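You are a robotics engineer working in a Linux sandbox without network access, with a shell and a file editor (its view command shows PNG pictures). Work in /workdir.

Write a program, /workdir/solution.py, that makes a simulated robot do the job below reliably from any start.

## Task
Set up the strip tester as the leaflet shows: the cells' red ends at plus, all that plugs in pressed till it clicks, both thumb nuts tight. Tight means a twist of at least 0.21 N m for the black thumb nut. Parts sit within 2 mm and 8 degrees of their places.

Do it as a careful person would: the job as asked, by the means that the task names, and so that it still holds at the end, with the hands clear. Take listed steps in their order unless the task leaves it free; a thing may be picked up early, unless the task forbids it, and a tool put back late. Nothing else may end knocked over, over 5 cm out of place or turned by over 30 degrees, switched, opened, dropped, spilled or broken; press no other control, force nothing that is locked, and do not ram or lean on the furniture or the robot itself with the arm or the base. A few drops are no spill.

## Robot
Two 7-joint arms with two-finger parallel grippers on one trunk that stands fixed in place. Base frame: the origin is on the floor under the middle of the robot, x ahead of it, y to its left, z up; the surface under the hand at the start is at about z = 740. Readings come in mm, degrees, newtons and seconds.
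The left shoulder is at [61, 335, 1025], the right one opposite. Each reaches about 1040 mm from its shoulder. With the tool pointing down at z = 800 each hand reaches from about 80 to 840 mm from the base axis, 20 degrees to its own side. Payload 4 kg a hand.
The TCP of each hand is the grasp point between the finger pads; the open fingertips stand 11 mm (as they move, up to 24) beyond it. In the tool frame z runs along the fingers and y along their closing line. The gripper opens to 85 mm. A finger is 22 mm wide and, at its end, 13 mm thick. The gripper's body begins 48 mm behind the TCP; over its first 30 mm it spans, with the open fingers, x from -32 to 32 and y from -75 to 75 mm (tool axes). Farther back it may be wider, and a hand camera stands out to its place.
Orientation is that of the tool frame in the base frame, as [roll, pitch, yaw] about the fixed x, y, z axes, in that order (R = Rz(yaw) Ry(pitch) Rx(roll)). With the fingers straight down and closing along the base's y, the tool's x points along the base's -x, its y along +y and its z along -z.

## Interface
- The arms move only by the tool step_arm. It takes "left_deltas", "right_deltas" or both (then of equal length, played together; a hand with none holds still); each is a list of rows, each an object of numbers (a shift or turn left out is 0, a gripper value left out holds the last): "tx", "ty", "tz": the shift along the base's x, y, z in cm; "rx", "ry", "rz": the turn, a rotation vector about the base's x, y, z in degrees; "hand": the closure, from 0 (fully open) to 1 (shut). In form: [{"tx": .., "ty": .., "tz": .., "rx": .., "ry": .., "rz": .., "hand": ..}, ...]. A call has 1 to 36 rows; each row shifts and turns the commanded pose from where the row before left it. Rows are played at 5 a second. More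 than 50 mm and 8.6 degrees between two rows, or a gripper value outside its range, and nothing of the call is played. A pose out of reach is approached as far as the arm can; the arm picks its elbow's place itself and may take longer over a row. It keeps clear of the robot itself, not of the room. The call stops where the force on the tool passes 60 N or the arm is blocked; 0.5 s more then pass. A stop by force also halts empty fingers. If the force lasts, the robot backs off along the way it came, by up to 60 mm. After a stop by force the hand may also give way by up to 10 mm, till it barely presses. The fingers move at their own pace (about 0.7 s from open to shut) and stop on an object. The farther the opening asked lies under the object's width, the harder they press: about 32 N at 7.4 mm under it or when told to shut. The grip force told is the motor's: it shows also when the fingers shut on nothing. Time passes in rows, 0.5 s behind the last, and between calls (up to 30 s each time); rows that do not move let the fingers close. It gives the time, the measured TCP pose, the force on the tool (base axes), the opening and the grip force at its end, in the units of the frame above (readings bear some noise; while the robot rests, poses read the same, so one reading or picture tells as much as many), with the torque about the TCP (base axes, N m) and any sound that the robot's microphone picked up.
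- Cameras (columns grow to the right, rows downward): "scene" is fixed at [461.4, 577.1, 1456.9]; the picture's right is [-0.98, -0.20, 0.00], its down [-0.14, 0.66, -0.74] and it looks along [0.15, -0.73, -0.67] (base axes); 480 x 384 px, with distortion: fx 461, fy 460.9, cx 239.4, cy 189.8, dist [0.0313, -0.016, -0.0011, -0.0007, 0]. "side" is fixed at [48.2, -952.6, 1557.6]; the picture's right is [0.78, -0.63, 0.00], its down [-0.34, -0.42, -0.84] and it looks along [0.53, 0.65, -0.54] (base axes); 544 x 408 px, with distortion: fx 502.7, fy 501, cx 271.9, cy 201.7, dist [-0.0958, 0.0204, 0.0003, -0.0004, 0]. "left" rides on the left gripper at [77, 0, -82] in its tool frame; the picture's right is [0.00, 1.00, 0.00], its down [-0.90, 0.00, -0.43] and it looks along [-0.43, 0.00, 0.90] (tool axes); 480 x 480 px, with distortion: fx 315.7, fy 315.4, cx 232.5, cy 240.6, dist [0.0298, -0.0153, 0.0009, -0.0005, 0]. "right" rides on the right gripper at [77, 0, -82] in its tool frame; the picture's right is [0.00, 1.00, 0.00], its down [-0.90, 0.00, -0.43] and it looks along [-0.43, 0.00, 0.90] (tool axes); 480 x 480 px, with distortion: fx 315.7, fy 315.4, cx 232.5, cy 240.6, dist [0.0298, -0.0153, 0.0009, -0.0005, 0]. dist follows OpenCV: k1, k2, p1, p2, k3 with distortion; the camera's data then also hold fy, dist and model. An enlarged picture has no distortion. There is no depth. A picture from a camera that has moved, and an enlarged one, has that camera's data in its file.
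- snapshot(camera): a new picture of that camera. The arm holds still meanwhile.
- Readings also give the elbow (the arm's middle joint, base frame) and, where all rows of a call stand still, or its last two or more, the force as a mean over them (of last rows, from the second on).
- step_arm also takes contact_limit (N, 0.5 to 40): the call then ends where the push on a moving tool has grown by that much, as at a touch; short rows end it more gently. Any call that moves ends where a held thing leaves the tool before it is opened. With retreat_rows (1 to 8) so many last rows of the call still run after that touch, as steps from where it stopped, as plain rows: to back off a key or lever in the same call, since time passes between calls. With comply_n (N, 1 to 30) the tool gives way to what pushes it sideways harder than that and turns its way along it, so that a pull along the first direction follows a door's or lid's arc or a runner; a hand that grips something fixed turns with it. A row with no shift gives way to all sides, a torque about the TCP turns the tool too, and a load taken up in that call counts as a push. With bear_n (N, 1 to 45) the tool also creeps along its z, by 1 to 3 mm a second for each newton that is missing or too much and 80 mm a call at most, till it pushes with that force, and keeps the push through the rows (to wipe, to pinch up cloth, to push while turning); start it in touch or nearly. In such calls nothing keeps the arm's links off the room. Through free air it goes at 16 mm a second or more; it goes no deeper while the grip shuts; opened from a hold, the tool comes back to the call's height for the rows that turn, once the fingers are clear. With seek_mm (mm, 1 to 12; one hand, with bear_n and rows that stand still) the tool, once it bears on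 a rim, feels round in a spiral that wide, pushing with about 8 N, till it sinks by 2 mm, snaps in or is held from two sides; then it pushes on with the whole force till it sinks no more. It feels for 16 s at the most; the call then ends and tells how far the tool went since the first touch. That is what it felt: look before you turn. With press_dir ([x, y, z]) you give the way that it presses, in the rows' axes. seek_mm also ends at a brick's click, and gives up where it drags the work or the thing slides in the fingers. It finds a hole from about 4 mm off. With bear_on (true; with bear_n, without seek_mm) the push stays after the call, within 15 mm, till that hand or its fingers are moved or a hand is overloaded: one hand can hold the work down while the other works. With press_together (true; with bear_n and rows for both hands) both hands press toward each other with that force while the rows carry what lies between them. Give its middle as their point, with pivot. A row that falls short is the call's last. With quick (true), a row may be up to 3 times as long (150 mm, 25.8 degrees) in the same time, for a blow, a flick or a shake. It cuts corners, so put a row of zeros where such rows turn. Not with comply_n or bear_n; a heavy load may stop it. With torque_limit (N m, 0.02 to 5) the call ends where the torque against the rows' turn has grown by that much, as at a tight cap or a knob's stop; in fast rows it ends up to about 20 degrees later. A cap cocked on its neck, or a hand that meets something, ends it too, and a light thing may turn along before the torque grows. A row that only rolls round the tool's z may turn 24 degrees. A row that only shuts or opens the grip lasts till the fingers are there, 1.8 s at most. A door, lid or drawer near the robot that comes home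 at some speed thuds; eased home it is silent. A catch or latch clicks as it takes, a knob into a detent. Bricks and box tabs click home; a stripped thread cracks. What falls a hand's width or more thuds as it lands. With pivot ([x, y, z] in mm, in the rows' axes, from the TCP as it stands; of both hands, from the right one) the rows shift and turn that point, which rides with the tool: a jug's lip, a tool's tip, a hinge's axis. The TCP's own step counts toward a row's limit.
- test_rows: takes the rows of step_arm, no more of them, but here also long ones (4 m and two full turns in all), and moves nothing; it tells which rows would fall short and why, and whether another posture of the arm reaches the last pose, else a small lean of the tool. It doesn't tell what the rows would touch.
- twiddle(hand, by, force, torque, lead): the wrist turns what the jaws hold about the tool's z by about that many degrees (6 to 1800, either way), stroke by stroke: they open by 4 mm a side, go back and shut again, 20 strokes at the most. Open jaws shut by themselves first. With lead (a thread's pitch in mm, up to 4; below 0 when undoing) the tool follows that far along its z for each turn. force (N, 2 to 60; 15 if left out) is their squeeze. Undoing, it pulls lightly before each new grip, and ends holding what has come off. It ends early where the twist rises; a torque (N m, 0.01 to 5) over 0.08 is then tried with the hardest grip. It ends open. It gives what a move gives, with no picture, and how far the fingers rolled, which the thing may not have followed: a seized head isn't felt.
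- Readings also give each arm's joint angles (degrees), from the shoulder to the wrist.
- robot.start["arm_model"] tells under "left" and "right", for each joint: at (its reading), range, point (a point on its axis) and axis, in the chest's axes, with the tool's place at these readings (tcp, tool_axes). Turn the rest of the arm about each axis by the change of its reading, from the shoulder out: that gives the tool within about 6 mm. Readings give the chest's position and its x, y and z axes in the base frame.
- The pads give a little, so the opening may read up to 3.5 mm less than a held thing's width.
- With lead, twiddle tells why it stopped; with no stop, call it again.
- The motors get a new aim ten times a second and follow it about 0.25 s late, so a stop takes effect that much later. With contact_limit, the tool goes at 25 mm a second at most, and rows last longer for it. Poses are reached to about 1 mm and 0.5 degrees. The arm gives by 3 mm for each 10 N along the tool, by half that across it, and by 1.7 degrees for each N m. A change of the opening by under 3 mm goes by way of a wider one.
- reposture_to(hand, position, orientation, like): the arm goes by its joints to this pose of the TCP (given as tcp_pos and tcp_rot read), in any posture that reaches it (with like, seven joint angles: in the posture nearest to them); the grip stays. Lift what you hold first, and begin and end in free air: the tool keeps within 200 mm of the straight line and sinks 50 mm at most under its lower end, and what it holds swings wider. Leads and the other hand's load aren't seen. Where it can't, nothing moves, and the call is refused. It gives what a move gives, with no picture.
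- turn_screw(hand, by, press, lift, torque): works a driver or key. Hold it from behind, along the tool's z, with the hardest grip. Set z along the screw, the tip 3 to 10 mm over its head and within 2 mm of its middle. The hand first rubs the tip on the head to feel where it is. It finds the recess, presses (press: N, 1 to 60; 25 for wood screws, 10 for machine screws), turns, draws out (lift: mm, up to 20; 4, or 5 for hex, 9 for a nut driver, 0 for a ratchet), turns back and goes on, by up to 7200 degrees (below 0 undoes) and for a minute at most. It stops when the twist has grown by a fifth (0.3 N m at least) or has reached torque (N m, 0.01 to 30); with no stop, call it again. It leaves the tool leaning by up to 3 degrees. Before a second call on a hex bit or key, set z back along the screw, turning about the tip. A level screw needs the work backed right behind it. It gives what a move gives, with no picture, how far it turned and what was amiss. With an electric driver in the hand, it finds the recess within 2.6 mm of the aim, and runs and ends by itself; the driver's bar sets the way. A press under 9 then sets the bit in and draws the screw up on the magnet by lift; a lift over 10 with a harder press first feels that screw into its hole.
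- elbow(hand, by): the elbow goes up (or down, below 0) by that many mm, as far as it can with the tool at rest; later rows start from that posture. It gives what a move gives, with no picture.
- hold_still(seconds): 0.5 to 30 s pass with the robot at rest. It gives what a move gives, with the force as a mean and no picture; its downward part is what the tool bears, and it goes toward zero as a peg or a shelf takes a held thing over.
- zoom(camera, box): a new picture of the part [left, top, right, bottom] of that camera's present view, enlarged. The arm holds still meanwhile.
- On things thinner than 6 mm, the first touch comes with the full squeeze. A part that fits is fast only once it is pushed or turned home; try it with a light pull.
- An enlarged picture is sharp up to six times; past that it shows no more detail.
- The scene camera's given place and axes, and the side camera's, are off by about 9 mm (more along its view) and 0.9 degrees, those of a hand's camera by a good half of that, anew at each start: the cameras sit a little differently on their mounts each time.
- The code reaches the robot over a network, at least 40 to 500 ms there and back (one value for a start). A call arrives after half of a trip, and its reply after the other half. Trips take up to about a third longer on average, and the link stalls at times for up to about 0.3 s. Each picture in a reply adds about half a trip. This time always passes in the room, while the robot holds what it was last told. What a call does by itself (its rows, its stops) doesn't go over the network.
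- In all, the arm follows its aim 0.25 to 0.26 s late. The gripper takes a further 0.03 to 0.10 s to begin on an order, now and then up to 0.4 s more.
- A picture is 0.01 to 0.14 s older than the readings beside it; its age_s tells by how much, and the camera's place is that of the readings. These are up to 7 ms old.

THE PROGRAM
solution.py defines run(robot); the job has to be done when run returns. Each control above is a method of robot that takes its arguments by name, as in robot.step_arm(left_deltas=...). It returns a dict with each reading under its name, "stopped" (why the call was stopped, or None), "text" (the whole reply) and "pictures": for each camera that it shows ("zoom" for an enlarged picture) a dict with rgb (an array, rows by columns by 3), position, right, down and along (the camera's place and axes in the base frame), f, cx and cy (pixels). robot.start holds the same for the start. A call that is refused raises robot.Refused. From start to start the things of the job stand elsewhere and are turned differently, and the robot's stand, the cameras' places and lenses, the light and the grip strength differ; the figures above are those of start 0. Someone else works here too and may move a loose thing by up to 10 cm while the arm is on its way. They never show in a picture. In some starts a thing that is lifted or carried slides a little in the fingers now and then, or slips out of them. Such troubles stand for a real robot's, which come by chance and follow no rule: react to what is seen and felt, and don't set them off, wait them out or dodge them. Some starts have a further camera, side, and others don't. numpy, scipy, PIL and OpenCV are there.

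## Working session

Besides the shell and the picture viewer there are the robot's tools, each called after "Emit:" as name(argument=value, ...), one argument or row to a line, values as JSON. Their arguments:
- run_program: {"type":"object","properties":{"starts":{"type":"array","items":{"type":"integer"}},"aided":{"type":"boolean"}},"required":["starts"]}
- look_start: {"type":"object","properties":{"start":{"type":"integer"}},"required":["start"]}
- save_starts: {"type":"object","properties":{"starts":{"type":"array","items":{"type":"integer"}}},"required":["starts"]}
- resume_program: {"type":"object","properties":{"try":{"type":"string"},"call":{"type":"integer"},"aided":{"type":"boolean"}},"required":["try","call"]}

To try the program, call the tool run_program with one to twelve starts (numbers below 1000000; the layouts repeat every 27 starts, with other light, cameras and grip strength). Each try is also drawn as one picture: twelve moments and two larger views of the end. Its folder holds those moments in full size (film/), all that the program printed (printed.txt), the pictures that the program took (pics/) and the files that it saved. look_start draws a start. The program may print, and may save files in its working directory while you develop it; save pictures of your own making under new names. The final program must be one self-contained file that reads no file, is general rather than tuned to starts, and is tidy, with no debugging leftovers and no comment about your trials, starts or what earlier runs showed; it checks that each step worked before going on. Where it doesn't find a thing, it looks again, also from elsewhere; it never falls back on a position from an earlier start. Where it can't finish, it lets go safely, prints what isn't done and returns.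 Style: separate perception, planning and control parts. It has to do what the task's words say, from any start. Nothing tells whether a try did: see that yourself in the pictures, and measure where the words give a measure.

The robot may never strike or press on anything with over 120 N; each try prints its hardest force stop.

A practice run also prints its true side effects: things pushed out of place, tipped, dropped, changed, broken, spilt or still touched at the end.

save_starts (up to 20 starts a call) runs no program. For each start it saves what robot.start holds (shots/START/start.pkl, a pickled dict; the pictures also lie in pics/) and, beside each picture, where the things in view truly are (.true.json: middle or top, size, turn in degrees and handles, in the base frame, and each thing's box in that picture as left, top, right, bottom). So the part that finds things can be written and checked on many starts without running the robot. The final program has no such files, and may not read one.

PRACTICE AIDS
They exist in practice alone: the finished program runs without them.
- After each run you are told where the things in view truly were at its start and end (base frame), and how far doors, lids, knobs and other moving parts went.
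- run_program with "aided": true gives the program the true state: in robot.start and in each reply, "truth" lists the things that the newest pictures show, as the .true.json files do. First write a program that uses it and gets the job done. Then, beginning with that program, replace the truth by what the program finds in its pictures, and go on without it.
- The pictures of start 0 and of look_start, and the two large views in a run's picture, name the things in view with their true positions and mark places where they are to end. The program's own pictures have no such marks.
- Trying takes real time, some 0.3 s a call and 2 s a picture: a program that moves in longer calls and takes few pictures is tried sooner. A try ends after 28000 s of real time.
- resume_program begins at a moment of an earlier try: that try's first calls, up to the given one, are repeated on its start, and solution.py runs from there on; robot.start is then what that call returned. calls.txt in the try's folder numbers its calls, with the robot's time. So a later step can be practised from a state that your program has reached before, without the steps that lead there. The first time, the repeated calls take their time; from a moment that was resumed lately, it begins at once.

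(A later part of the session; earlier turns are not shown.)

```bash
cd /workdir && head -c 29000 src/p10_job*
```

```text
# ======================================================================================
# Control: the job
# ======================================================================================

TIGHT = 0.21
MOST_TRIES = 16
MOST_SCANS = 24


class Job:
    """Surveys the bench and fits the parts in the leaflet's order, checking each."""

    def __init__(self, robot):
        self.rig = Rig(robot)
        self.arms = self.rig.arms
        self.bench = None
        self.busy = None
        self.shaken = False
        self.scans = 0

    # ---- Getting about

    def park(self, arm, held=None, afresh=False):
        """Take an arm home, and see that it has its usual posture there. Gives whether it got there."""
        if not arm.twisted:
            self.rig.follow(arm, route(Relief(self.bench), arm, arm.home, *bulk([arm.opening], held)))
        if arm.pose.gap(arm.home)[0] > 100:
            way = [arm.aim, arm.aim.raised(arm.home.p[2] - arm.aim.p[2]), Pose(arm.home.p + [60, -100 * arm.side, 0], arm.aim.R)]
            self.rig.follow(arm, [arm.drawn_in(pose) for pose in in_rows(way, 30)])
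        self.rig.untangle(arm, afresh)
        return arm.pose.gap(arm.home)[0] < 100

    def employ(self, arm):
        """Have only this arm out over the bench."""
        if self.busy not in (None, arm) and not (self.park(self.busy) or self.park(self.busy)):
            raise Trouble(f"the {self.busy.name} arm could not be taken out of the way")
        self.busy = arm

    def travel(self, arm, goal, opening=None, held=None, relief=None):
        """Move through free air to a goal, if need be by way of a fresh posture. Gives whether the hand got there."""
        relief = relief or Relief(self.bench)
        points, pads = bulk([arm.opening, opening or arm.opening], held)
        for again in (False, True):
            if again or arm.twisted:
                self.park(arm, held, True)
            if self.rig.follow(arm, route(relief, arm, goal, points, pads), opening):
                return False
            distance, angle = arm.pose.gap(arm.drawn_in(goal))
            if distance < 5 and angle < 3:
                return True
        arm.shunned.append(goal)
        return False

    # ---- Looking

    def survey(self):
        """Find the tester, calibrate the hand cameras on it, and map the parts and the clutter."""
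        guess = rough_tester([View(picture) for picture in self.rig.robot.start["pictures"].values()])
        for attempt in range(3):
            if attempt or guess is None:
                for arm in self.arms:
                    self.rig.glide(arm, arm.home.shifted([-60 * attempt, 0, 0]))
                guess = rough_tester(self.rig.room_views())
            if guess is None:
                continue
            rows, closeups, scouts = self.sweep(guess)
            views = [view for row in rows for view in row]
            tester = calibrate(views + closeups, guess)
            if tester:
                break
        else:
            raise Trouble("the tester was not found")
        white_balance(views, tester)
        self.bench = bench = Bench(tester)
        bench.add_loose(find_parts(views, tester.apply([-30, 0, 0]), (320, KIT_WIDTH + 15), bench.missing, bench.fixed))
        bench.fixtures = find_parts(views, tester.apply([-170, 0, 0]), (110, 290), dict.fromkeys(HOLDERS, 1),
                                    bench.fixed + bench.loose)
        bench.map_clutter(np.vstack([stereo_points(a, b) for row in rows + scouts for a, b in zip(row, row[1:])]))

    def sweep(self, tester):
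        """Take the survey's pictures: rows of views of the table, close views of the tester, and pairs of the leaflets."""
        def look(arm, station, *zoom):
            self.rig.glide(arm, station)
            return self.rig.picture(arm, *zoom)

        rows, closeups, scouts = [], [], []
        for arm in self.arms:
            self.rig.glide(arm, arm.home)
            self.rig.untangle(arm)
        for arm in self.arms:
            near, far = survey_stations(arm, tester)
            rows.append([look(arm, station) for station in near])
            closeups.append(look(arm, tester_station(arm, tester), tester.apply([0, -20, 0]), 130))
            rows.append([look(arm, station) for station in far])
            scouts.append([look(arm, station) for station in scout_stations(arm, tester)])
            self.rig.glide(arm, arm.home)
            self.rig.untangle(arm)
        return rows, closeups, scouts

    def look_round(self, target, radius=None):
        """Pictures of a point from several sides: whole views, or enlarged to a radius about it."""
        relief, views = Relief(self.bench), []
        arm = min(self.arms, key=lambda arm: vantage(relief, arm, target, -UP, 300)[1] + (arm is not self.busy))
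        self.employ(arm)
        for sight in [(0.1, 0.35, -1), (0.45, 0, -1), (0.1, -0.35, -1), (-0.2, 0, -1)]:
            pose, cost = vantage(relief, arm, target, sight, 300)
            if np.isfinite(cost):
                self.travel(arm, pose, FULL_OPENING, relief=relief)
                views.append(self.rig.picture(arm, target, radius))
        return views

    def examine(self, part, reach=12):
        """Look closely for a loose part within reach of where it's thought to be. Gives whether it was found and entered."""
        bench, views = self.bench, self.look_round(part.centre, part.kind.shape.radius + reach + 6)
        found = likeliest(part.kind, views, part.centre, reach, bench.ground(), bench.solid, [part.pose])
        if found and bench.trust(found[0]) > SURE:
            found[0].examined = True
            bench.add_loose(found[:1])
            return True
        return False

    def verify(self, part):
        """Whether close pictures from several sides show a part sitting at its place on the tester."""
        views = self.look_round(part.centre, part.kind.shape.radius + 12)
        seen = refit(part, views, self.blockers(part), [1.5, 1.5, 1.5, 2, 2, 2], (2, 1.2, 0.8))
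        proud = seen.corners[:, 2].max() - part.corners[:, 2].max()
        return seen.score > 0.85 * SURE and seen.sits_at(part.pose, 3.5 if part.kind.clicks else 2.7, 5) and proud < 3.7

    def confirm(self, part):
        """Check on a part that is entered as fitted. If it isn't in its place, find it."""
        if not self.verify(part):
            self.bench.fitted.remove(part)
            self.search(part.kind, part.centre)

    def search(self, kind, near):
        """Look for the missing parts of a kind: at the open places near a point, round that point, then all over the table."""
        bench = self.bench
        for other, place in next(filter(None, open_places(bench))):
            part = Part(kind, place)
            if other is kind and bench.missing[kind] and np.linalg.norm((place.p - near)[:2]) < 35 and self.verify(part):
                part.slack = kind.clicks or kind is NUT
                bench.fitted.append(part)
        spots = [bench.tester.pose.apply([x, y, 0]) for x in (-160, 60) for y in (-330, -110, 110, 330)]
        for spot in [near] + sorted(spots, key=lambda spot: np.linalg.norm(spot - near)):
            if bench.missing[kind]:
                self.scan(np.r_[spot[:2], TABLE + 20])

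    def scan(self, spot):
        """Look round a spot: check the loose parts that should be there, and enter the missing ones that are."""
        self.scans += 1
        if self.scans > MOST_SCANS:
            raise Trouble("the search led nowhere")
        bench, views = self.bench, self.look_round(spot)
        for part in list(bench.loose):
            if np.linalg.norm((part.centre - spot)[:2]) < 110 and len(views_of(part, views)) > 2:
                seen = settle(part, views, self.blockers(part))
                if seen.score < 1.25 * FOUND:
                    bench.loose.remove(part)
                elif seen.score > SURE and not seen.sits_at(part.pose, 1.5, 3):
                    bench.loose[bench.loose.index(part)] = seen
        for sought in bench.missing:
            found = likeliest(sought, views, spot, 160, bench.ground(), bench.solid)
            for part in found[:2]:
                if bench.missing[sought] and part.score > 0.75 * found[0].score:
                    self.examine(part)

    def blockers(self, part):
        """The things that may hide a part."""
        return [thing.placed for thing in self.bench.solid if thing is not part]

    def sight(self, arm, part, spread, reaches):
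        """A part as a close picture from where the hand is shows it."""
        view = self.rig.picture(arm, part.centre, max(part.kind.shape.radius + 20, 40))
        return refit(part, [view], self.blockers(part), spread, reaches)

    # ---- Handling

    def approach(self, move, opening):
        """Bring the open fingers just over a part, by a close look at it. Gives the part as seen and the pick, or None."""
        arm, part, bench = move.arm, move.part, self.bench
        relief, points = Relief(bench), bulk([opening])[0]
        self.employ(arm)
        if not self.travel(arm, hover(relief, arm, move.pick, points), opening, relief=relief):
            return None
        seen = self.sight(arm, part, [3, 3, 0, 0, 0, 6], (3, 2, 1.2, 0.8))
        if seen.score < PLAIN and not part.examined:
            bench.loose.remove(part)
            if seen.score < 0.7 * FOUND or not self.examine(seen):
                self.search(part.kind, part.centre)
            return None
        if seen.score < SURE:
            seen = part
        distance, angle = seen.pose.gap(part.pose)
        pick = seen.pose @ part.pose.inverse() @ move.pick
        bench.loose[bench.loose.index(part)], seen.examined = seen, part.examined
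        rise = np.clip(relief.shortfall(pick, points, 7) + 8, 25, 70)
        if distance < 3 and angle < 4 and self.travel(arm, pick.shifted(rise * way_out(pick)), relief=relief):
            return seen, pick
        return None

    def take(self, move):
        """Pick up a part. Gives it with its pose in the tool's frame, or None."""
        arm, rig = move.arm, self.rig
        opening = roomy_opening(Relief(self.bench, move.part), move.pick, move.width)
        part, pick = self.approach(move, opening) or (None, None)
        if not part:
            return None
        self.bench.loose.remove(part)
        start, ceiling = arm.aim, pick.p[2] + np.ptp(part.corners[:, 2]) / 10
        for stride in (5, 2, 2, 2):
            if rig.slide(arm, pick, stride, contact_limit=5) or arm.pose.gap(pick)[0] < 1.8 and arm.pose.p[2] < ceiling:
                break
        if arm.pose.gap(pick)[0] < 3:
            rig.follow(arm, [0])
            held = Held(part.kind, arm.pose.inverse() @ part.pose, part.score, None if move.goal else arm.opening)
            held.examined = part.examined
            if arm.opening > 2.5 and abs(arm.opening - held.width) < 3:
                stuck = rig.slide(arm, arm.aim.raised(6), 3, contact_limit=12) or rig.slide(arm, arm.aim.raised(22), 9)
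                if rig.still_holds(arm, held) and not stuck or arm.pose.p[2] > pick.p[2] + 20:
                    return held
        rig.release(arm, opening, start.p - arm.aim.p)
        for either in self.arms:
            either.shunned += [pick, pick @ Pose(R=about_z(180))]
        self.search(part.kind, part.centre)
        return None

    def bring(self, arm, held, goal, fitting):
        """Carry a part to just over a goal and see how it sits in the fingers.

        Gives the part as held and the tool pose that puts it at the goal; that is None if it can't be done.
        """
        kind, relief, examined, held = held.kind, Relief(self.bench), held.examined, held.squared()
        snug = Relief(self.bench, sleeved=[goal]) if fitting and kind is SLEEVE else relief
        for _ in range(2):
            cost, tool = holding_stance(snug, arm, held, goal, fitting)
            if not self.rig.still_holds(arm, held) or cost > 2 * BLOCKED:
                return held, None
            cargo = held.pose.apply(kind.shape.points)
            above = tool.raised(max(kind.lead * fitting + 18, relief.shortfall(tool, cargo, 5) + 14))
            arrived = self.travel(arm, above, held=held, relief=relief)
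            if not (self.rig.still_holds(arm, held) and arrived):
                return held, None
            seen = seen_in_hand(held, self.rig.picture(arm, arm.pose.apply(held.centre), max(kind.shape.radius + 12, 30)))
            if seen.score < SURE:
                return held, tool if examined or not fitting else None
            distance, angle = seen.pose.gap(held.pose)
            tool, held = tool @ held.pose @ seen.pose.inverse(), seen
            if distance < 3 and angle < 4:
                break
        return held, tool

    def insert(self, arm, held, tool, goal):
        """Lower the held part to the tool pose that puts it at a goal. Gives whether it went all the way down."""
        rig, kind = self.rig, held.kind
        tipped = Part(kind, goal).corners[:, 2].min() - Part(kind, tool @ held.pose).corners[:, 2].min()

        def short():
            return arm.pose.p[2] - tool.p[2] - np.clip(tipped, 0, 2)

        def latched():
            return kind.clicks and "snap" in rig.sounds

        def down():
            return short() < (7 if latched() else 1.8 if kind is STRIP else 2.5)

        def lower(x=0.0, y=0.0):
            """From just over the rim, make up for the arm's error and come down till something is touched."""
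            arm.settle(None)
            line = tool.shifted(self.bench.tester.pose.R @ [x, y, 0])
            way = [arm.aim, line.raised(kind.lead + 3), line.raised(-6 if kind.clicks else -3)]
            rig.follow(arm, [arm.drawn_in(pose) for pose in in_rows(way, 2.5, 2)], contact_limit=4)

        rig.heard("snap")
        rig.slide(arm, tool.raised(kind.lead + 4), 4, contact_limit=4)
        lower()
        if kind.clicks and not latched() and short() < -4:
            return False
        if kind is STRIP:
            # Rubbing round on the pins would work the blocks loose, so the strip is lifted for each new try.
            for aside in [(0, 1.3), (0, -1.3), (1.3, 0), (-1.3, 0), (0, 0)]:
                if rig.still_holds(arm, held) and not down():
                    lower(*aside)
        else:
            # A sleeve can catch twice: on the top of its post, and where the thread ends.
            for _ in range(1 + (kind is SLEEVE)):
                if rig.still_holds(arm, held) and not down() and (kind.clicks or short() > 5):
                    rig.seek(arm, 10, 4)
        if rig.still_holds(arm, held) and not (down() and latched() == kind.clicks):
            rig.slide(arm, arm.aim.raised(-max(short(), 0) - 8), 1.5, contact_limit=16 if kind.clicks else 7)
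        if kind is CELL and latched():
            rig.slide(arm, arm.aim.raised(-max(short(), 0) - 4), 1, contact_limit=8)
        return down()

    def let_go(self, arm, held):
        """Open the fingers and draw them off the part. Gives the part where it was left."""
        part, tool = Part(held.kind, arm.pose @ held.pose), arm.pose
        opening = roomy_opening(Relief(self.bench, sleeved=[part.pose] * (held.kind is SLEEVE)), tool, held.width)
        self.bench.loose.append(part)
        height = np.clip(Relief(self.bench).shortfall(tool, bulk([opening])[0], 7) + 5, 15, 60)
        self.rig.release(arm, opening, height * way_out(tool))
        self.bench.loose.remove(part)
        return part

    def set_down(self, arm, held, rest=None):
        """Put the held part on the table: in a given pose if that can be done, else on any free spot as it is held."""
        tool = None
        if rest:
            held, tool = self.bring(arm, held, rest, False)
        for _ in range(3):
            if tool is None:
                tool = spare_stance(self.bench, arm, held)
                tool = tool if tool and self.travel(arm, tool.raised(30), held=held) else None
                self.rig.still_holds(arm, held)
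        if tool is None:
            raise Trouble(f"the {held.kind.name} could not be put down")
        self.rig.slide(arm, tool.raised(-12), 2.5, contact_limit=3)
        part = self.let_go(arm, Held(held.kind, held.pose, held.score, arm.opening))
        flat = laid_flat(part.kind, part.pose)
        if flat and rest:
            self.bench.add_loose([Part(part.kind, flat)])
        elif not self.examine(part, 35):
            self.search(part.kind, part.centre)

    def fit(self, arm, held, goal):
        """Fit the held part to its place and check it. Where it doesn't go home, put it down."""
        for _ in range(2):
            held, tool = self.bring(arm, held, goal, True)
            if tool is None:
                break
            if self.insert(arm, held, tool, goal):
                self.let_go(arm, held)
                part = Part(held.kind, goal)
                part.slack = part.kind is NUT or part.kind.clicks and not self.rig.heard("snap")
                return self.inspect(arm, part, tool)
            self.rig.slide(arm, tool.raised(held.kind.lead + 18), 5)
        self.shaken |= held.kind in (STRIP, PLATE)
        self.set_down(arm, held, best_seat(self.bench, arm, held))

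    def inspect(self, arm, part, tool):
        """See whether a part that was let go at a tool pose sits in its place. If so, enter it as fitted; else find it."""
        bench = self.bench
        bench.fitted.append(part)
        self.travel(arm, hover(Relief(bench), arm, tool, bulk([arm.opening])[0]))
        seen = self.sight(arm, part, [1.5, 1.5, 0, 0, 0, 2], (2, 1.2, 0.8))
        if not (seen.score > SURE and seen.sits_at(part.pose, 2.2, 4)):
            self.confirm(part)
        elif part.kind is STOP:
            part.pose = seen.pose

    def press(self, part):
        """Press a fitted part home with the shut fingertips."""
        arm, tool = pressing_stance(Relief(self.bench, part), self.arms, part)
        part.slack = False
        if arm:
            self.employ(arm)
            if self.travel(arm, tool.raised(15), 0.1):
                self.rig.heard("snap")
                for force in (11, 18):
                    self.rig.slide(arm, tool.raised(-12), 2, contact_limit=force)
                    self.rig.slide(arm, tool.raised(8), 10)
                    if self.rig.heard("snap"):
                        break
        self.confirm(part)

    def tighten(self, nut):
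        """Run a thumb nut down its post stroke by stroke, and turn it tight."""
        rig, bench = self.rig, self.bench
        down = nut.pose.raised(-NUT_TRAVEL)
        arm, stroke = nut_stroke(Relief(bench, nut), self.arms, down, self.busy)
        if arm:
            self.employ(arm)
        if not (arm and self.travel(arm, stroke[0].raised(30), 38)):
            raise Trouble("a thumb nut is out of reach")
        rig.slide(arm, stroke[0].raised(1), 5, contact_limit=5)
        arc, stride = STROKE_STEP * (len(stroke) - 1), 24 if angle_between(stroke[0].R[:, 2], -UP) < 5 else 16

        def at(angle):
            return stroke[0].swung(about_z(-angle), down.p)

        def swing(first, last):
            return [at(angle) for angle in np.linspace(first, last, int(abs(last - first) / stride) + 2)[1:]]

        def reached():
            return (stroke[0].heading - arm.pose.heading + 20) % 360 - 20

        def comes_tight():
            """Turn on in small steps, aiming at a good margin; the more the pads slip, the less of it is asked."""
            rig.follow(arm, [0])
            for angle in np.arange(reached(), arc, 3)[1:16]:
                rig.follow(arm, [at(angle)])
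                twists.append((arm.torque + np.cross(arm.pose.p - down.p, arm.force) / 1000)[2])
                margin = max(0.11 - 0.002 * len(twists), 0.035)
                if twists[-1] > TIGHT + 0.18 or np.mean(sorted(twists)[-2:]) > TIGHT + margin:
                    return True
            return False

        twists = [0.0]
        for _ in range(int(1.6 * 360 * NUT_TRAVEL / THREAD_PITCH / arc) + 3):
            if rig.follow(arm, [24, *swing(0, arc)], quick=True, torque_limit=0.13) and comes_tight():
                rig.release(arm, 38, 30 * UP)
                bench.fitted.remove(nut)
                return self.inspect(arm, Part(NUT, down), arm.pose.raised(-30))
            rig.follow(arm, [38, *[pose.raised(1) for pose in swing(reached(), 0)]], quick=True)
        raise Trouble("a thumb nut did not come tight")

    # ---- The whole

    def carry_out(self, move):
        """Make a move. Where the part is lost on the way, find it again."""
        arm, kind = move.arm, move.part.kind
        try:
            held = self.take(move)
            if held:
                (self.fit if move.fitting else self.set_down)(arm, held, move.goal)
        except Lost:
            self.shaken = True
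            self.rig.slide(arm, arm.aim.raised(30), 10)
            self.search(kind, arm.pose.p + fingertip(0) * arm.pose.R[:, 2])
        if self.rig.heard("pop"):
            self.bench.loosen((move.goal or move.pick).p)

    def audit(self):
        """After a mishap, check the fitted parts that nothing holds down yet."""
        fitted, self.shaken = self.bench.fitted, False
        if not any(part.kind is PLATE for part in fitted):
            for part in [part for part in fitted if part.kind in (STOP, STRIP)]:
                self.confirm(part)

    def advance(self):
        """Do what comes next: make a fitted part fast, clear the tester of a stray part, or fit the leaflet's next part."""
        bench = self.bench
        for part in bench.fitted:
            if part.slack and not bench.strays:
                return self.tighten(part) if part.kind is NUT else self.press(part)
        parts = bench.strays[:1]
        if parts:
            kind, self.shaken = parts[0].kind, True
            goals = [place for step in open_places(bench) for other, place in step if other is kind]
        elif self.shaken:
            return self.audit()
        else:
            kind, goals = next_places(bench)
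            parts = [part for part in bench.loose if part.kind is kind]
        if not parts:
            self.search(kind, bench.tester.centre)
            if bench.missing[kind] and not any(part.kind is kind for part in bench.loose):
                raise Trouble(f"the next {kind.name} was not found")
            return None
        move = best_move(bench, self.arms, parts, goals, self.busy, not bench.strays)
        if move is None:
            raise Trouble(f"no way to fit the next {kind.name} was found")
        return self.carry_out(move)

    def undone(self):
        """What is still to do, in words."""
        if not self.bench:
            return ["everything"]
        return ([f"{kind.name} (not fitted)" for step in open_places(self.bench) for kind, _ in step]
                + [f"{part.kind.name} (not fast)" for part in self.bench.fitted if part.slack])

    def do(self):
        """Do the job, for as long as it gets on."""
        self.survey()
        most = tries = 0
        while self.undone():
            if len(self.bench.fitted) > most:
                most, tries, self.scans = len(self.bench.fitted), 0, 0
                for arm in self.arms:
                    arm.shunned.clear()
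            tries += 1
            if tries > MOST_TRIES:
                raise Trouble("the tries led nowhere")
            self.advance()

    def finish(self):
        """Lay down what the hand may still hold, and take it clear of the bench."""
        arm = self.busy
        if arm:
            if arm.squeeze > 5 and arm.opening > 2.5:
                self.rig.slide(arm, arm.aim.raised(TABLE - arm.aim.p[2]), 5, contact_limit=3)
                self.rig.release(arm, arm.opening + 12, 40 * UP)
            self.park(arm)


def run(robot):
    job = Job(robot)
    try:
        job.do()
    except Exception as trouble:
        print(f"Stopped: {trouble}. Not done: {', '.join(job.undone())}.")
    job.finish()
```

```bash
cd /workdir && cat src/p6_parts* src/p6b_hunt*
```

```text
# Scores from which a part may be there, from which close views settle it, and from which one view does.
FOUND, SURE, PLAIN = 0.3, 0.57, 0.7


def white_balance(views, tester):
    """Take the colour of the tester's deck as white for each hand's camera."""
    bare = tester.apply(level_grid(np.arange(-22, 12, 4), np.arange(-125, 126, 10), 0).reshape(-1, 3))
    for arm in dict.fromkeys(view.arm for view in views):
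        samples = [v.sample(v.rgb, v.project(bare))[v.shows(bare)] for v in views if v.arm is arm]
        arm.white = np.median(np.vstack(samples), 0).astype(np.float32)


def edge_field(colours):
    """For each pixel its edge's strength, up to 1, times the cosine and sine of twice its angle from the rows' axis."""
    channels = cv2.transform(colours, np.float32([[1 / 3, 1 / 3, 1 / 3], [1, -1, 0], [0.5, 0.5, -1]]))
    dx, dy = cv2.Sobel(channels, -1, 0, 1, scale=0.25), cv2.Sobel(channels, -1, 1, 0, scale=0.25)
    xx, yy, xy = (cv2.transform(p, np.ones((1, 3), np.float32)) for p in (dx * dx, dy * dy, dx * dy))
    contrast = np.sqrt(xx + yy) / (channels[..., 0] + 0.25) + 1e-6
    strength = contrast / (contrast + 0.06) * (contrast / cv2.dilate(contrast, np.ones((3, 3))))
    return np.dstack([xx - yy, 2 * xy]) * (strength / (xx + yy + 1e-9))[..., None]


class Levels:
    """Edges and colours of several views, laid over each other on level planes.

    Only what really lies at a plane's height comes out sharp on it.
    """

    BINS = 8

    def __init__(self, views, centre, half, cell=1.5):
        self.cell = cell
        self.xs, self.ys = (c + np.arange(-int(h / cell), int(h / cell) + 1) * cell for c, h in zip(centre, half))
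        self.base = TABLE + 15
        self.flat = [self.flatten(view) for view in views]
        self.cache = {}

    def flatten(self, view):
        """The view's eye; and its edge directions, colours and cover on the part of the base plane that it shows."""
        grid = level_grid(self.xs, self.ys, self.base)
        pixels, eye = view.project(grid), view.pose.p
        cover = view.sample(view.clear, pixels, cv2.INTER_NEAREST) * (angle_between(grid - eye, -UP) < 56)
        cover = cv2.erode(cover.astype(np.float32), np.ones((5, 5)))
        blur = 0.45 * self.cell * view.focal[0] / (eye[2] - self.base)
        colours = view.sample(cv2.GaussianBlur(view.colours, (0, 0), blur), pixels)
        image = np.dstack([edge_field(colours), colours, np.ones_like(cover)]) * cover[..., None]
        left, top, width, height = cv2.boundingRect(cover.astype(np.uint8))
        return eye, (top, left), (4000 * image[top:top + height + 1, left:left + width + 1]).astype(np.int16)

    def remember(self, key, make):
        if key not in self.cache:
            self.cache[key] = make()
        return self.cache[key]

    def plane(self, z):
        """The views' mean edge directions and colours at a height."""
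        def make():
            total = np.zeros((len(self.xs), len(self.ys), 6), np.float32)
            for eye, corner, image in self.flat:
                zoom = (eye[2] - self.base) / (eye[2] - z)
                row, column = (eye[:2] - [self.xs[0], self.ys[0]]) / self.cell * (1 - zoom) - corner
                total += cv2.warpAffine(image, np.array([[zoom, 0, column], [0, zoom, row]]), total.shape[1::-1],
                                        flags=cv2.INTER_LINEAR | cv2.WARP_INVERSE_MAP)
            return np.float16(total[..., :2] / (total[..., 5:] + 1200)), np.float16(total[..., 2:5] / (total[..., 5:] + 4))
        return [np.float32(image) for image in self.remember(z, make)]

    def edges(self, z, direction):
        """How strongly an edge runs near each cell, across the direction of that bin, from 0 to 100."""
        def make():
            angle = 2 * np.pi * direction / self.BINS
            response = self.plane(z)[0] @ np.float32([np.cos(angle), np.sin(angle)])
            return (100 * (response + cv2.dilate(response, np.ones((3, 3)))) / 2).astype(np.int8)
        return self.remember((z, direction), make)

    def tint(self, z, tint):
        """How well the colours near each cell fit a tint, from 0 to 100."""
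        def make():
            field, colours = self.plane(z)
            likeness = tint.likeness(cv2.blur(colours, (3, 3)))
            if tint.printed:
                likeness *= np.minimum(cv2.blur(np.linalg.norm(field, axis=2), (9, 9)) / tint.printed, 1) ** 2
            return (100 * likeness).astype(np.int8)
        return self.remember((z, tint), make)

    def mean(self, maps, points):
        """For every cell, the mean of the maps at the points' offsets from it, from 0 to 1."""
        total = np.zeros((len(self.xs), len(self.ys)), np.int16)
        for image, shift in zip(maps, np.round(points[:, :2] / self.cell).astype(int)):
            target, source = (tuple(slice(max(-k, 0), max(n - max(k, 0), 0)) for k, n in zip(s, total.shape)) for s in (shift, -shift))
            total[target] += image[source]
        return total * np.float32(0.01 / len(points))

    def match(self, kind, pose, index):
        """How well a part in this pose fits when its middle is moved over each cell; index picks its edges."""
        def level(point):
            return 3 * round(point[2] / 3)

        score = 1.0
        for group in index:
            points, along = pose.apply(kind.shape.points[group]), kind.shape.tangents[group] @ pose.R.T
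            bins = np.round(np.arctan2(along[:, 0], -along[:, 1]) / np.pi * self.BINS).astype(int) % self.BINS
            score = score * np.maximum(self.mean([self.edges(level(p), b) for p, b in zip(points, bins)], points), 0)
        score = np.sqrt(score)
        for tint, points, shown in kind.swatches(pose.local(pose.p + 3000 * UP)):
            if shown.any():
                points = pose.apply(points[shown])
                score *= 0.1 + 0.9 * self.mean([self.tint(level(p), tint) for p in points], points)
        return score

    def candidates(self, kind, rests, count):
        """The likeliest poses of such a part, as (score, pose)."""
        shape, poses = kind.shape, []
        best, which = np.zeros((2, len(self.xs), len(self.ys)), np.float32)
        for rest in rests:
            index = shape.visible_edges(rest.local(rest.apply(shape.centre) + 3000 * UP))[0]
            along = np.abs(shape.tangents[index] @ rest.R.T)
            groups = [index[(along.argmax(1) == axis) & (along[:, 2] < 0.6)] for axis in (0, 1)]
            groups = [group[np.linspace(0, len(group) - 1, 20).astype(int)] for group in groups]
            alike = [Pose(R=rest.R @ R @ rest.R.T) for R in kind.turns.R]
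            period = min([p.heading % 360 for p in alike if p.tilt < 1 and abs(p.heading) > 1] + [360])
            for heading in np.linspace(0, period, int(period / min(15, 280 / shape.radius) + 0.9), endpoint=False):
                poses.append(Pose(R=about_z(heading)) @ rest)
                score = self.match(kind, poses[-1], groups)
                np.copyto(which, len(poses) - 1, where=score > best)
                np.maximum(best, score, out=best)
        apart = np.ones((int(max(12, shape.radius / 3) / self.cell) | 1,) * 2)
        peaks = np.argwhere((best == cv2.dilate(best, apart)) & (best > 0.12))
        peaks = peaks[np.argsort(-best[tuple(peaks.T)])[:count]]
        return [(best[i, j], poses[int(which[i, j])].shifted([self.xs[i], self.ys[j], 0])) for i, j in peaks]


class Part:
    """A thing of some kind, with its pose in the base frame.

    examined tells that it was seen closely from several sides, and slack that it has yet to be pressed or tightened.
    """

    def __init__(self, kind, pose, score=1.0):
        self.kind, self.pose, self.score = kind, pose, score
        self.examined = self.slack = False

    @property
    def centre(self):
        return self.pose.apply(self.kind.shape.centre)

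    @property
    def corners(self):
        return self.pose.apply(self.kind.shape.corners)

    def tops(self):
        """Points on its upper surface, one over each whole millimetre of x and y."""
        points = []
        for solid in self.kind.shape.solids:
            corners = self.pose.apply(solid.corners)
            x, y = np.meshgrid(*[np.arange(int(c.min()) - 2, c.max() + 2) for c in corners.T[:2]])
            points.append(np.c_[x.ravel(), y.ravel(), solid.top(self.pose, x, y).ravel()])
        return np.vstack(points).astype(np.float32)

    @property
    def placed(self):
        return self.kind.shape, self.pose

    def sits_at(self, place, distance, angle):
        """Whether it is within a distance and an angle of a pose, or of one that is alike."""
        return (np.linalg.norm(self.centre - place.apply(self.kind.shape.centre)) < distance
                and min(Pose(R=R).gap(Pose(R=place.R))[1] for R in self.pose.R @ self.kind.turns.R) < angle + 8 * (len(self.kind.turns.p) > 2))

    def overlaps(self, other):
        if np.linalg.norm(self.centre - other.centre) > self.kind.shape.radius + other.kind.shape.radius:
            return False
        return any(a.kind.shape.distance(a.pose.local(b.pose.apply(b.kind.core))).min() < -1.5
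                   for a, b in ((self, other), (other, self)))


def views_of(part, views, most=6):
    """The views that show most of a part from not too far aside."""
    corners = part.pose.apply(part.kind.core)
    ranked = [(view.shows(corners).mean() * np.cos(np.radians(angle_between(view.pose.p - part.centre, UP))), view) for view in views]
    return [view for merit, view in sorted(ranked, key=lambda pair: -pair[0])[:most] if merit > 0.35]


def colour_fit(part, views):
    """How well the pictures show the part's colours where it should be, from 0 to 1."""
    likeness = [[0.0]] + [[1.0] for _ in part.kind.tints[1:]]
    for view in views:
        smooth = view.remember("smooth", lambda: cv2.blur(view.rgb, (3, 3)))
        for samples, (tint, points, shown) in zip(likeness, part.kind.swatches(part.pose.local(view.pose.p))):
            points = part.pose.apply(points[shown])
            samples.extend(tint.likeness(view.sample(smooth, view.project(points))[view.shows(points)] / view.arm.white))
    return np.prod([np.mean(samples[len(samples) > 3:]) for samples in likeness])


def refit(part, views, blockers, spread, reaches, axes=np.eye(3)):
    """The part as the views show it near its supposed pose, scored by its edges and colours."""
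    shape = part.kind.shape
    part = Part(part.kind, fit_pose(shape, part.pose, views, spread, reaches, axes, blockers))
    part.score = edge_support(shape, part.pose, views, blockers, 0.7)[0] * (0.3 + 0.7 * colour_fit(part, views))
    return part


def settle(part, views, blockers):
    """Refine a rough pose from several views and score it. A part that lies nearly flat is laid flat."""
    kind, views = part.kind, views_of(part, views)
    if len(views) < 2:
        return Part(kind, part.pose, 0.0)
    propped = kind.perches or not laid_flat(kind, part.pose)
    free = [4, 4, 4, 8, 8, 8] if propped else [3, 3, 1, 2, 2, 8]
    pose = fit_pose(kind.shape, part.pose, views, free, (4, 3, 2, 1.5) if propped else (2, 1.5), blockers=blockers)
    flat = laid_flat(kind, pose)
    return refit(Part(kind, flat or pose), views, blockers, [2, 2, 0, 0, 0, 4] if flat else free, (1.2, 1))


def laid_flat(kind, pose):
    """The nearest pose in which the part rests level on the table, or None if it is not close to one."""
    centre = pose.apply(kind.shape.centre)
    for rest in [kind.upright, *kind.tumbles]:
        ups = (kind.turns.R @ rest.R[2]) @ pose.R.T
        up = ups[ups[:, 2].argmax()]
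        lift = rest.apply(kind.shape.centre)[2] - centre[2]
        if abs(lift) < 2.0 and np.radians(angle_between(up, UP)) * kind.shape.radius < 2.0:
            return pose.swung(turn_between(up, UP), centre).raised(lift)
    return None


class Held(Part):
    """A part between the pads, with its pose in the tool's frame and the width that is held, by default that of two faces."""

    def __init__(self, kind, pose, score=1.0, width=None):
        alike = pose @ kind.turns
        self.pinch = max(kind.pinches, key=lambda pinch: np.abs(alike.R[:, 1, pinch.axis]).max())
        self.width = width or (self.pinch.high - self.pinch.low)[self.pinch.axis]
        super().__init__(kind, alike[np.round(np.abs(alike.R[:, 1, self.pinch.axis]), 4).argmax()], score)

    def squared(self):
        """The same, once the pads have squared and centred it."""
        axis, middle = self.pose.R[:, self.pinch.axis], self.pose.apply((self.pinch.low + self.pinch.high) / 2)
        return Held(self.kind, self.pose.swung(turn_between(axis, [0, np.sign(axis[1]), 0]), middle).shifted([0, -middle[1], 0]))


def find_parts(views, centre, half, wanted, known):
    """Look in a region for the wanted numbers of upright parts, by kind, apart from the known things."""
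    levels, found = Levels(views, centre, half), []
    blockers = [thing.placed for thing in known if thing.kind is TESTER]
    for kind, count in wanted.items():
        rough = levels.candidates(kind, [kind.upright, *kind.perches], 40)
        rough = [(score, pose) for score, pose in rough if not any(map(Part(kind, pose).overlaps, known))][:count + 3]
        found += [settle(Part(kind, pose), views, blockers) for score, pose in rough
                  if score > 0.55 * rough[min(count, len(rough)) - 1][0]]
    parts = []
    for part in sorted(found, key=lambda p: -p.score):
        room = sum(p.kind is part.kind for p in parts) < wanted[part.kind]
        if room and part.score > FOUND and not any(part.overlaps(other) for other in parts + known):
            parts.append(part)
    return parts
@functools.lru_cache(maxsize=None)
def aspects(kind):
    """Directions all round a part; for each, the edge samples that show best from there, and which tint points show."""
    shape, k = kind.shape, np.arange(240) + 0.5
    z = 1 - 2 * k / len(k)
    directions = np.c_[np.sqrt(1 - z * z) * np.cos(2.39996 * k), np.sqrt(1 - z * z) * np.sin(2.39996 * k), z]
    size = np.minimum([solid.radius / 10 for solid in shape.solids] + [0.8], 1)[shape.owner] ** 2
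    chosen, shown = [], []
    for direction in directions:
        index, rim = shape.visible_edges(shape.centre + 400 * direction)
        axis = np.abs(shape.tangents[index]).argmax(1)
        weight = (0.4 + rim) * size[index] * np.linalg.norm(np.cross(shape.tangents[index], direction), axis=1)
        weight /= np.bincount(axis, weight)[axis] ** 0.4 + 1e-6
        shown.append([swatch[2] for swatch in kind.swatches(shape.centre + 400 * direction)])
        chosen.append(index[np.searchsorted(np.cumsum(weight), (np.arange(32) + 0.5) / 32 * weight.sum())])
    return (directions, np.float32(shape.points - shape.centre)[chosen], np.float32(shape.tangents)[chosen],
            [np.float32(masks) for masks in zip(*shown)])


class Hunt:
    """A search for a part that may lie in any attitude: many poses are drawn, scored in all views, and bred.

    The poses place the part's middle, not its origin. ground gives the height of what lies under points, if it rests.
    """

    def __init__(self, kind, views, centre, ground=None):
        self.kind, self.ground, self.random = kind, ground, np.random.default_rng(0)
        self.maps = [self.prepare(view, centre) for view in views]

    def prepare(self, view, centre):
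        """The camera's matrix and eye, and images of cover, tints and edges (blurred three ways), a millimetre to a pixel."""
        size = int(PICTURE_SIZE * min(1 / view.scale(centre), 1))
        colours, clear = (cv2.resize(image, (size, size), interpolation=cv2.INTER_AREA) for image in (view.colours, view.clear))
        clear = cv2.erode(clear, np.ones((3, 3)), borderValue=0).astype(np.float32)
        field = edge_field(cv2.GaussianBlur(colours, (0, 0), 0.6)) * clear[..., None]
        fields = [cv2.GaussianBlur(field, (0, 0), blur) * (0.5 + blur) for blur in (3, 1.8, 1)]
        fields = [(f / np.maximum(np.linalg.norm(f, axis=2, keepdims=True), 1)).view(np.complex64).ravel() for f in fields]
        tints = [(cv2.GaussianBlur(tint.likeness(colours), (0, 0), 1.5) * clear).ravel() for tint, _ in self.kind.tints]
        lens = np.c_[np.diag(view.focal), view.centre + 0.5] * size / PICTURE_SIZE
        return np.vstack([lens, UP]) @ view.pose.R.T, view.pose.p, size, clear.ravel(), tints, fields

    @staticmethod
    def pixels(points, size):
        """Columns, rows and flat indices of points that were put through a camera's matrix."""
        u, v = (points[..., k] / np.maximum(points[..., 2], 1) for k in (0, 1))
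        return u, v, np.clip(v, 0, size - 1).astype(np.int32) * size + np.clip(u, 0, size - 1).astype(np.int32)

    def glow(self, points):
        """How much the views agree that points have the part's main colour."""
        total = cover = 0.0
        for matrix, eye, size, clear, tints, _ in self.maps:
            index = self.pixels((points - eye) @ matrix.T, size)[2]
            total, cover = total + tints[0][index], cover + clear[index]
        return total / (cover + 0.5)

    def score(self, poses, level):
        """How well poses fit the views, with the edges at one level of sharpness."""
        kind = self.kind
        directions, points, tangents, shown = aspects(kind)
        sums = np.zeros((len(kind.tints) + 1, 2, len(poses.p)))
        for matrix, eye, size, clear, tints, fields in self.maps:
            aspect = (np.einsum("ni,nij->nj", eye - poses.p, poses.R) @ directions.T).argmax(1)
            axes = np.swapaxes(matrix @ poses.R, 1, 2).astype(np.float32)
            middle = ((poses.p - eye) @ matrix.T).astype(np.float32)[:, None]
            u, v, index = self.pixels(points[aspect] @ axes + middle, size)
            along = tangents[aspect] @ axes
            across = (along[..., 0] - u * along[..., 2]) + 1j * (along[..., 1] - v * along[..., 2])
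            response = (fields[level][index] * across * across).real / (across.real ** 2 + across.imag ** 2 + 1e-6)
            sums[0] += response.mean(1), clear[index].mean(1)
            for k, (_, inside) in enumerate(kind.tints):
                index = self.pixels((inside - kind.shape.centre).astype(np.float32) @ axes + middle, size)[2]
                sums[k + 1] += (tints[k][index] * shown[k][aspect]).sum(1), (clear[index] * shown[k][aspect]).sum(1)
        sums[2:, 0] += 1
        fits = sums[1:, 0] / (sums[1:, 1] + 1)
        colour = (0.1 + 0.9 * fits[0]) * np.prod(0.35 + 0.65 * fits[1:], axis=0)
        return sums[0, 0] / (sums[0, 1] + 0.8) * colour / (1 + (self.sinking(poses) / 9) ** 2 if self.ground else 1)

    def sinking(self, poses):
        """How deep poses put the part into the ground; below zero where they leave it in the air."""
        body = poses.apply(self.kind.body[None] - self.kind.shape.centre)
        return (self.ground(body) - body[..., 2]).max(1)

    def draw(self, spots, count):
        """Random poses that rest on the ground near the spots: half of them in any attitude, the others nearly flat."""
        kind, random = self.kind, self.random
        rests = np.array([rest.R for rest in [kind.upright, *kind.tumbles]])[random.integers(len(kind.tumbles) + 1, size=count)]
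        sway = np.minimum(25 / kind.gyration, 3) * random.choice([0.02, 0.15, 0.5, 1], (count, 1)) * random.normal(size=(count, 3))
        R = Rotation.from_rotvec(random.uniform(0, 2 * np.pi, (count, 1)) * UP).as_matrix() @ rests @ Rotation.from_rotvec(sway).as_matrix()
        poses = Pose(np.c_[spots[random.integers(len(spots), size=count)] + random.uniform(-2, 2, (count, 2)), np.zeros(count)], R)
        return poses.shifted(self.sinking(poses)[:, None] * UP)

    def breed(self, poses, level, step):
        """Each pose or the best of its variations, by about step millimetres; and the scores."""
        noise = self.random.normal(size=(len(poses.p), 12, 6)) * self.random.uniform(0.2, 1, (len(poses.p), 12, 1)) * step
        noise[:, 0] = 0
        R = poses.R[:, None] @ Rotation.from_rotvec((noise[..., 3:] / self.kind.gyration).reshape(-1, 3)).as_matrix().reshape(-1, 12, 3, 3)
        shift = (poses.R[:, None] @ (noise[..., :3] * (1 + np.ptp(self.kind.body, axis=0) / 80))[..., None])[..., 0] * 0.7
        brood = Pose((poses.p[:, None] + shift).reshape(-1, 3), R.reshape(-1, 3, 3))
        scores = self.scores(brood, level).reshape(-1, 12)
        return brood[12 * np.arange(len(scores)) + scores.argmax(1)], scores.max(1)

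    def scores(self, poses, level):
        return np.concatenate([self.score(poses[first:first + 2000], level) for first in range(0, len(poses.p), 2000)])

    def fittest(self, poses, scores, count):
        """The best poses, but only one of those that are nearly alike, and not all from one place."""
        order = np.argsort(-scores)[:20 * count]
        axes = poses.R[order] * (np.abs(self.kind.turns.R.diagonal(0, 1, 2)).min(0) > 0.9) * self.kind.gyration[::-1]
        keys = np.c_[poses.p[order], np.abs(axes).reshape(-1, 9), 9 * np.sign(axes[:, :, 2])] / 6
        order = order[np.sort(np.unique(keys.round(), axis=0, return_index=True)[1])]
        crowd, merit = collections.Counter(), []
        for index, key in zip(order, map(tuple, (poses.p[order, :2] / 30).round())):
            crowd[key] += 1
            merit.append(scores[index] / (1 + crowd[key] / count))
        return poses[order[np.argsort(merit)[::-1][:count]]]

    def run(self, centre, reach):
        """The likeliest poses of the part within reach of a place."""
        grid = level_grid(*[np.arange(c - reach, c + reach + 1, 3) for c in centre[:2]], 0).reshape(-1, 3)
        glow = np.max([self.glow(grid + (self.ground(grid) + lift)[:, None] * UP) for lift in (4, 10, 17, 25, 35)], axis=0)
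        spots = grid[glow > 0.55 * glow.max(), :2]
        if glow.max() < 0.25:
            return []
        poses = [self.draw(spots, 10000) for _ in range(int(np.clip(len(spots) / 25, 6, 40)))]
        poses = Pose(np.vstack([batch.p for batch in poses]), np.vstack([batch.R for batch in poses]))
        scores = self.scores(poses, 0)
        for count, level, step in [(3000, 0, 4), (2000, 0, 3.5), (1200, 0, 3), (800, 1, 2.5), (500, 1, 2), (300, 1, 2), (200, 1, 1.5),
                                   (120, 2, 1.5), (80, 2, 1), (60, 2, 1), (60, 2, 0.7)]:
            poses, scores = self.breed(self.fittest(poses, scores, count), level, step)
        poses = self.fittest(poses, scores, 12) @ Pose(-self.kind.shape.centre)
        return [poses[k] for k in range(len(poses.p))]


def steady(part, ground):
    """Whether the part rests on the ground without sinking in, with its middle between the places where it touches."""
    overturn = Pose([0, 0, 2000], turn([180, 0, 0]))
    under = Part(part.kind, overturn @ part.pose).tops
    under = overturn.local(under[under[:, 2] > 0])
    gaps = under[:, 2] - np.array([ground(under + [x, y, 0]) for x, y in both_signs(3, 3)])
    touching = under[gaps.min(0) < 3, :2].astype(np.float32)
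    return (len(touching) > 0 and gaps.max(0).min() > -3
            and cv2.pointPolygonTest(cv2.convexHull(touching), tuple(part.centre[:2]), True) > -2)


def likeliest(kind, views, centre, reach, ground, known, guesses=()):
    """Where the views may show such a part within reach of a place, apart from the known things: the best first."""
    if len(views) < 2:
        return []
    flat = Levels(views, centre, [reach + kind.shape.radius] * 2).candidates(kind, [kind.upright, *kind.tumbles, *kind.perches], 30)
    flat = [pose for _, pose in flat if not any(map(Part(kind, pose).overlaps, known))][:4]
    blockers = [thing.placed for thing in known]
    parts = [settle(Part(kind, pose), views, blockers) for pose in [*guesses, *flat, *Hunt(kind, views, centre, ground).run(centre, reach)]]
    for part in parts:
        part.score *= 1 if laid_flat(kind, part.pose) else 0.87 if steady(part, ground) else 0.75
    found = []
    for part in sorted(parts, key=lambda part: -part.score):
        if part.score > FOUND and not any(map(part.overlaps, known + found)):
            found.append(part)
    return found


def seen_in_hand(held, view):
    """The held part as a view shows it. Where it doesn't fit well, it's looked for as if it had slid in the fingers."""
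    kind, shape, tool = held.kind, held.kind.shape, view.tool
    down = unit(-tool.R[2] * [1, 0, 1])
    axes = tool.R @ turn_between(UP, down)

    def fitted(guess, across, along, swing, aside=0.0):
        """The part near a guess, and how many of its edge samples the picture bears out."""
        pose = fit_pose(shape, tool @ guess, [view], [across, 0.3, along, 0.5, swing, 0.5], (1.5, 1, 0.7), axes, aside=aside)
        support, samples = edge_support(shape, pose, [view], (), 0.6)
        return Held(kind, tool.inverse() @ pose, support if samples > 15 else 1.0), support * samples

    def merit(other):
        """The score, less what speaks against such a move: parts slide down, and seldom up or aside."""
        shift = other.centre - held.centre
        odd = other.pose.gap(held.pose)[1] + max(shift @ down, -3 * shift @ down) + 6 * np.linalg.norm(np.cross(shift, down))
        return other.score - min(0.01 * odd, 0.3)

    seen, evidence = fitted(held.pose, 0.5, 0.5, 2)
    if seen.score > 0.92:
        return seen
    pad = np.array([0, 0, fingertip(held.width) - 5])
    swung = Pose.stack([held.pose.swung(turn([0, angle, 0]), pad) for angle in np.arange(-180, 180, 120 / max(shape.radius, 20))])
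    shifts = lattice(range(-16, 17, 2) if shape.radius < 50 else [0], [0], range(-6, 27, 2)) @ turn_between(UP, down).T
    slid = Pose((swung.p[:, None] + shifts).reshape(-1, 3), np.repeat(swung.R, len(shifts), 0))
    scores = Hunt(kind, [view], tool.apply(held.centre)).scores(tool @ slid @ Pose(shape.centre), 1)
    others = ([fitted(held.pose.shifted(depth * down), 0.4, 1, 2, aside)
               for depth in (-3, 0, 2, 4, 6, 8, 10, 13) for aside in (-1.2, 0, 1.2)]
              + [fitted(slid[k], 3, 3, 6) for k in np.argsort(-scores)[:10]])
    needed = np.clip(seen.score + 0.3, 0.75, 0.85)
    return max([seen, *[other for other, hits in others if other.score > needed and hits > max(0.85 * evidence, 15)]], key=merit)
```

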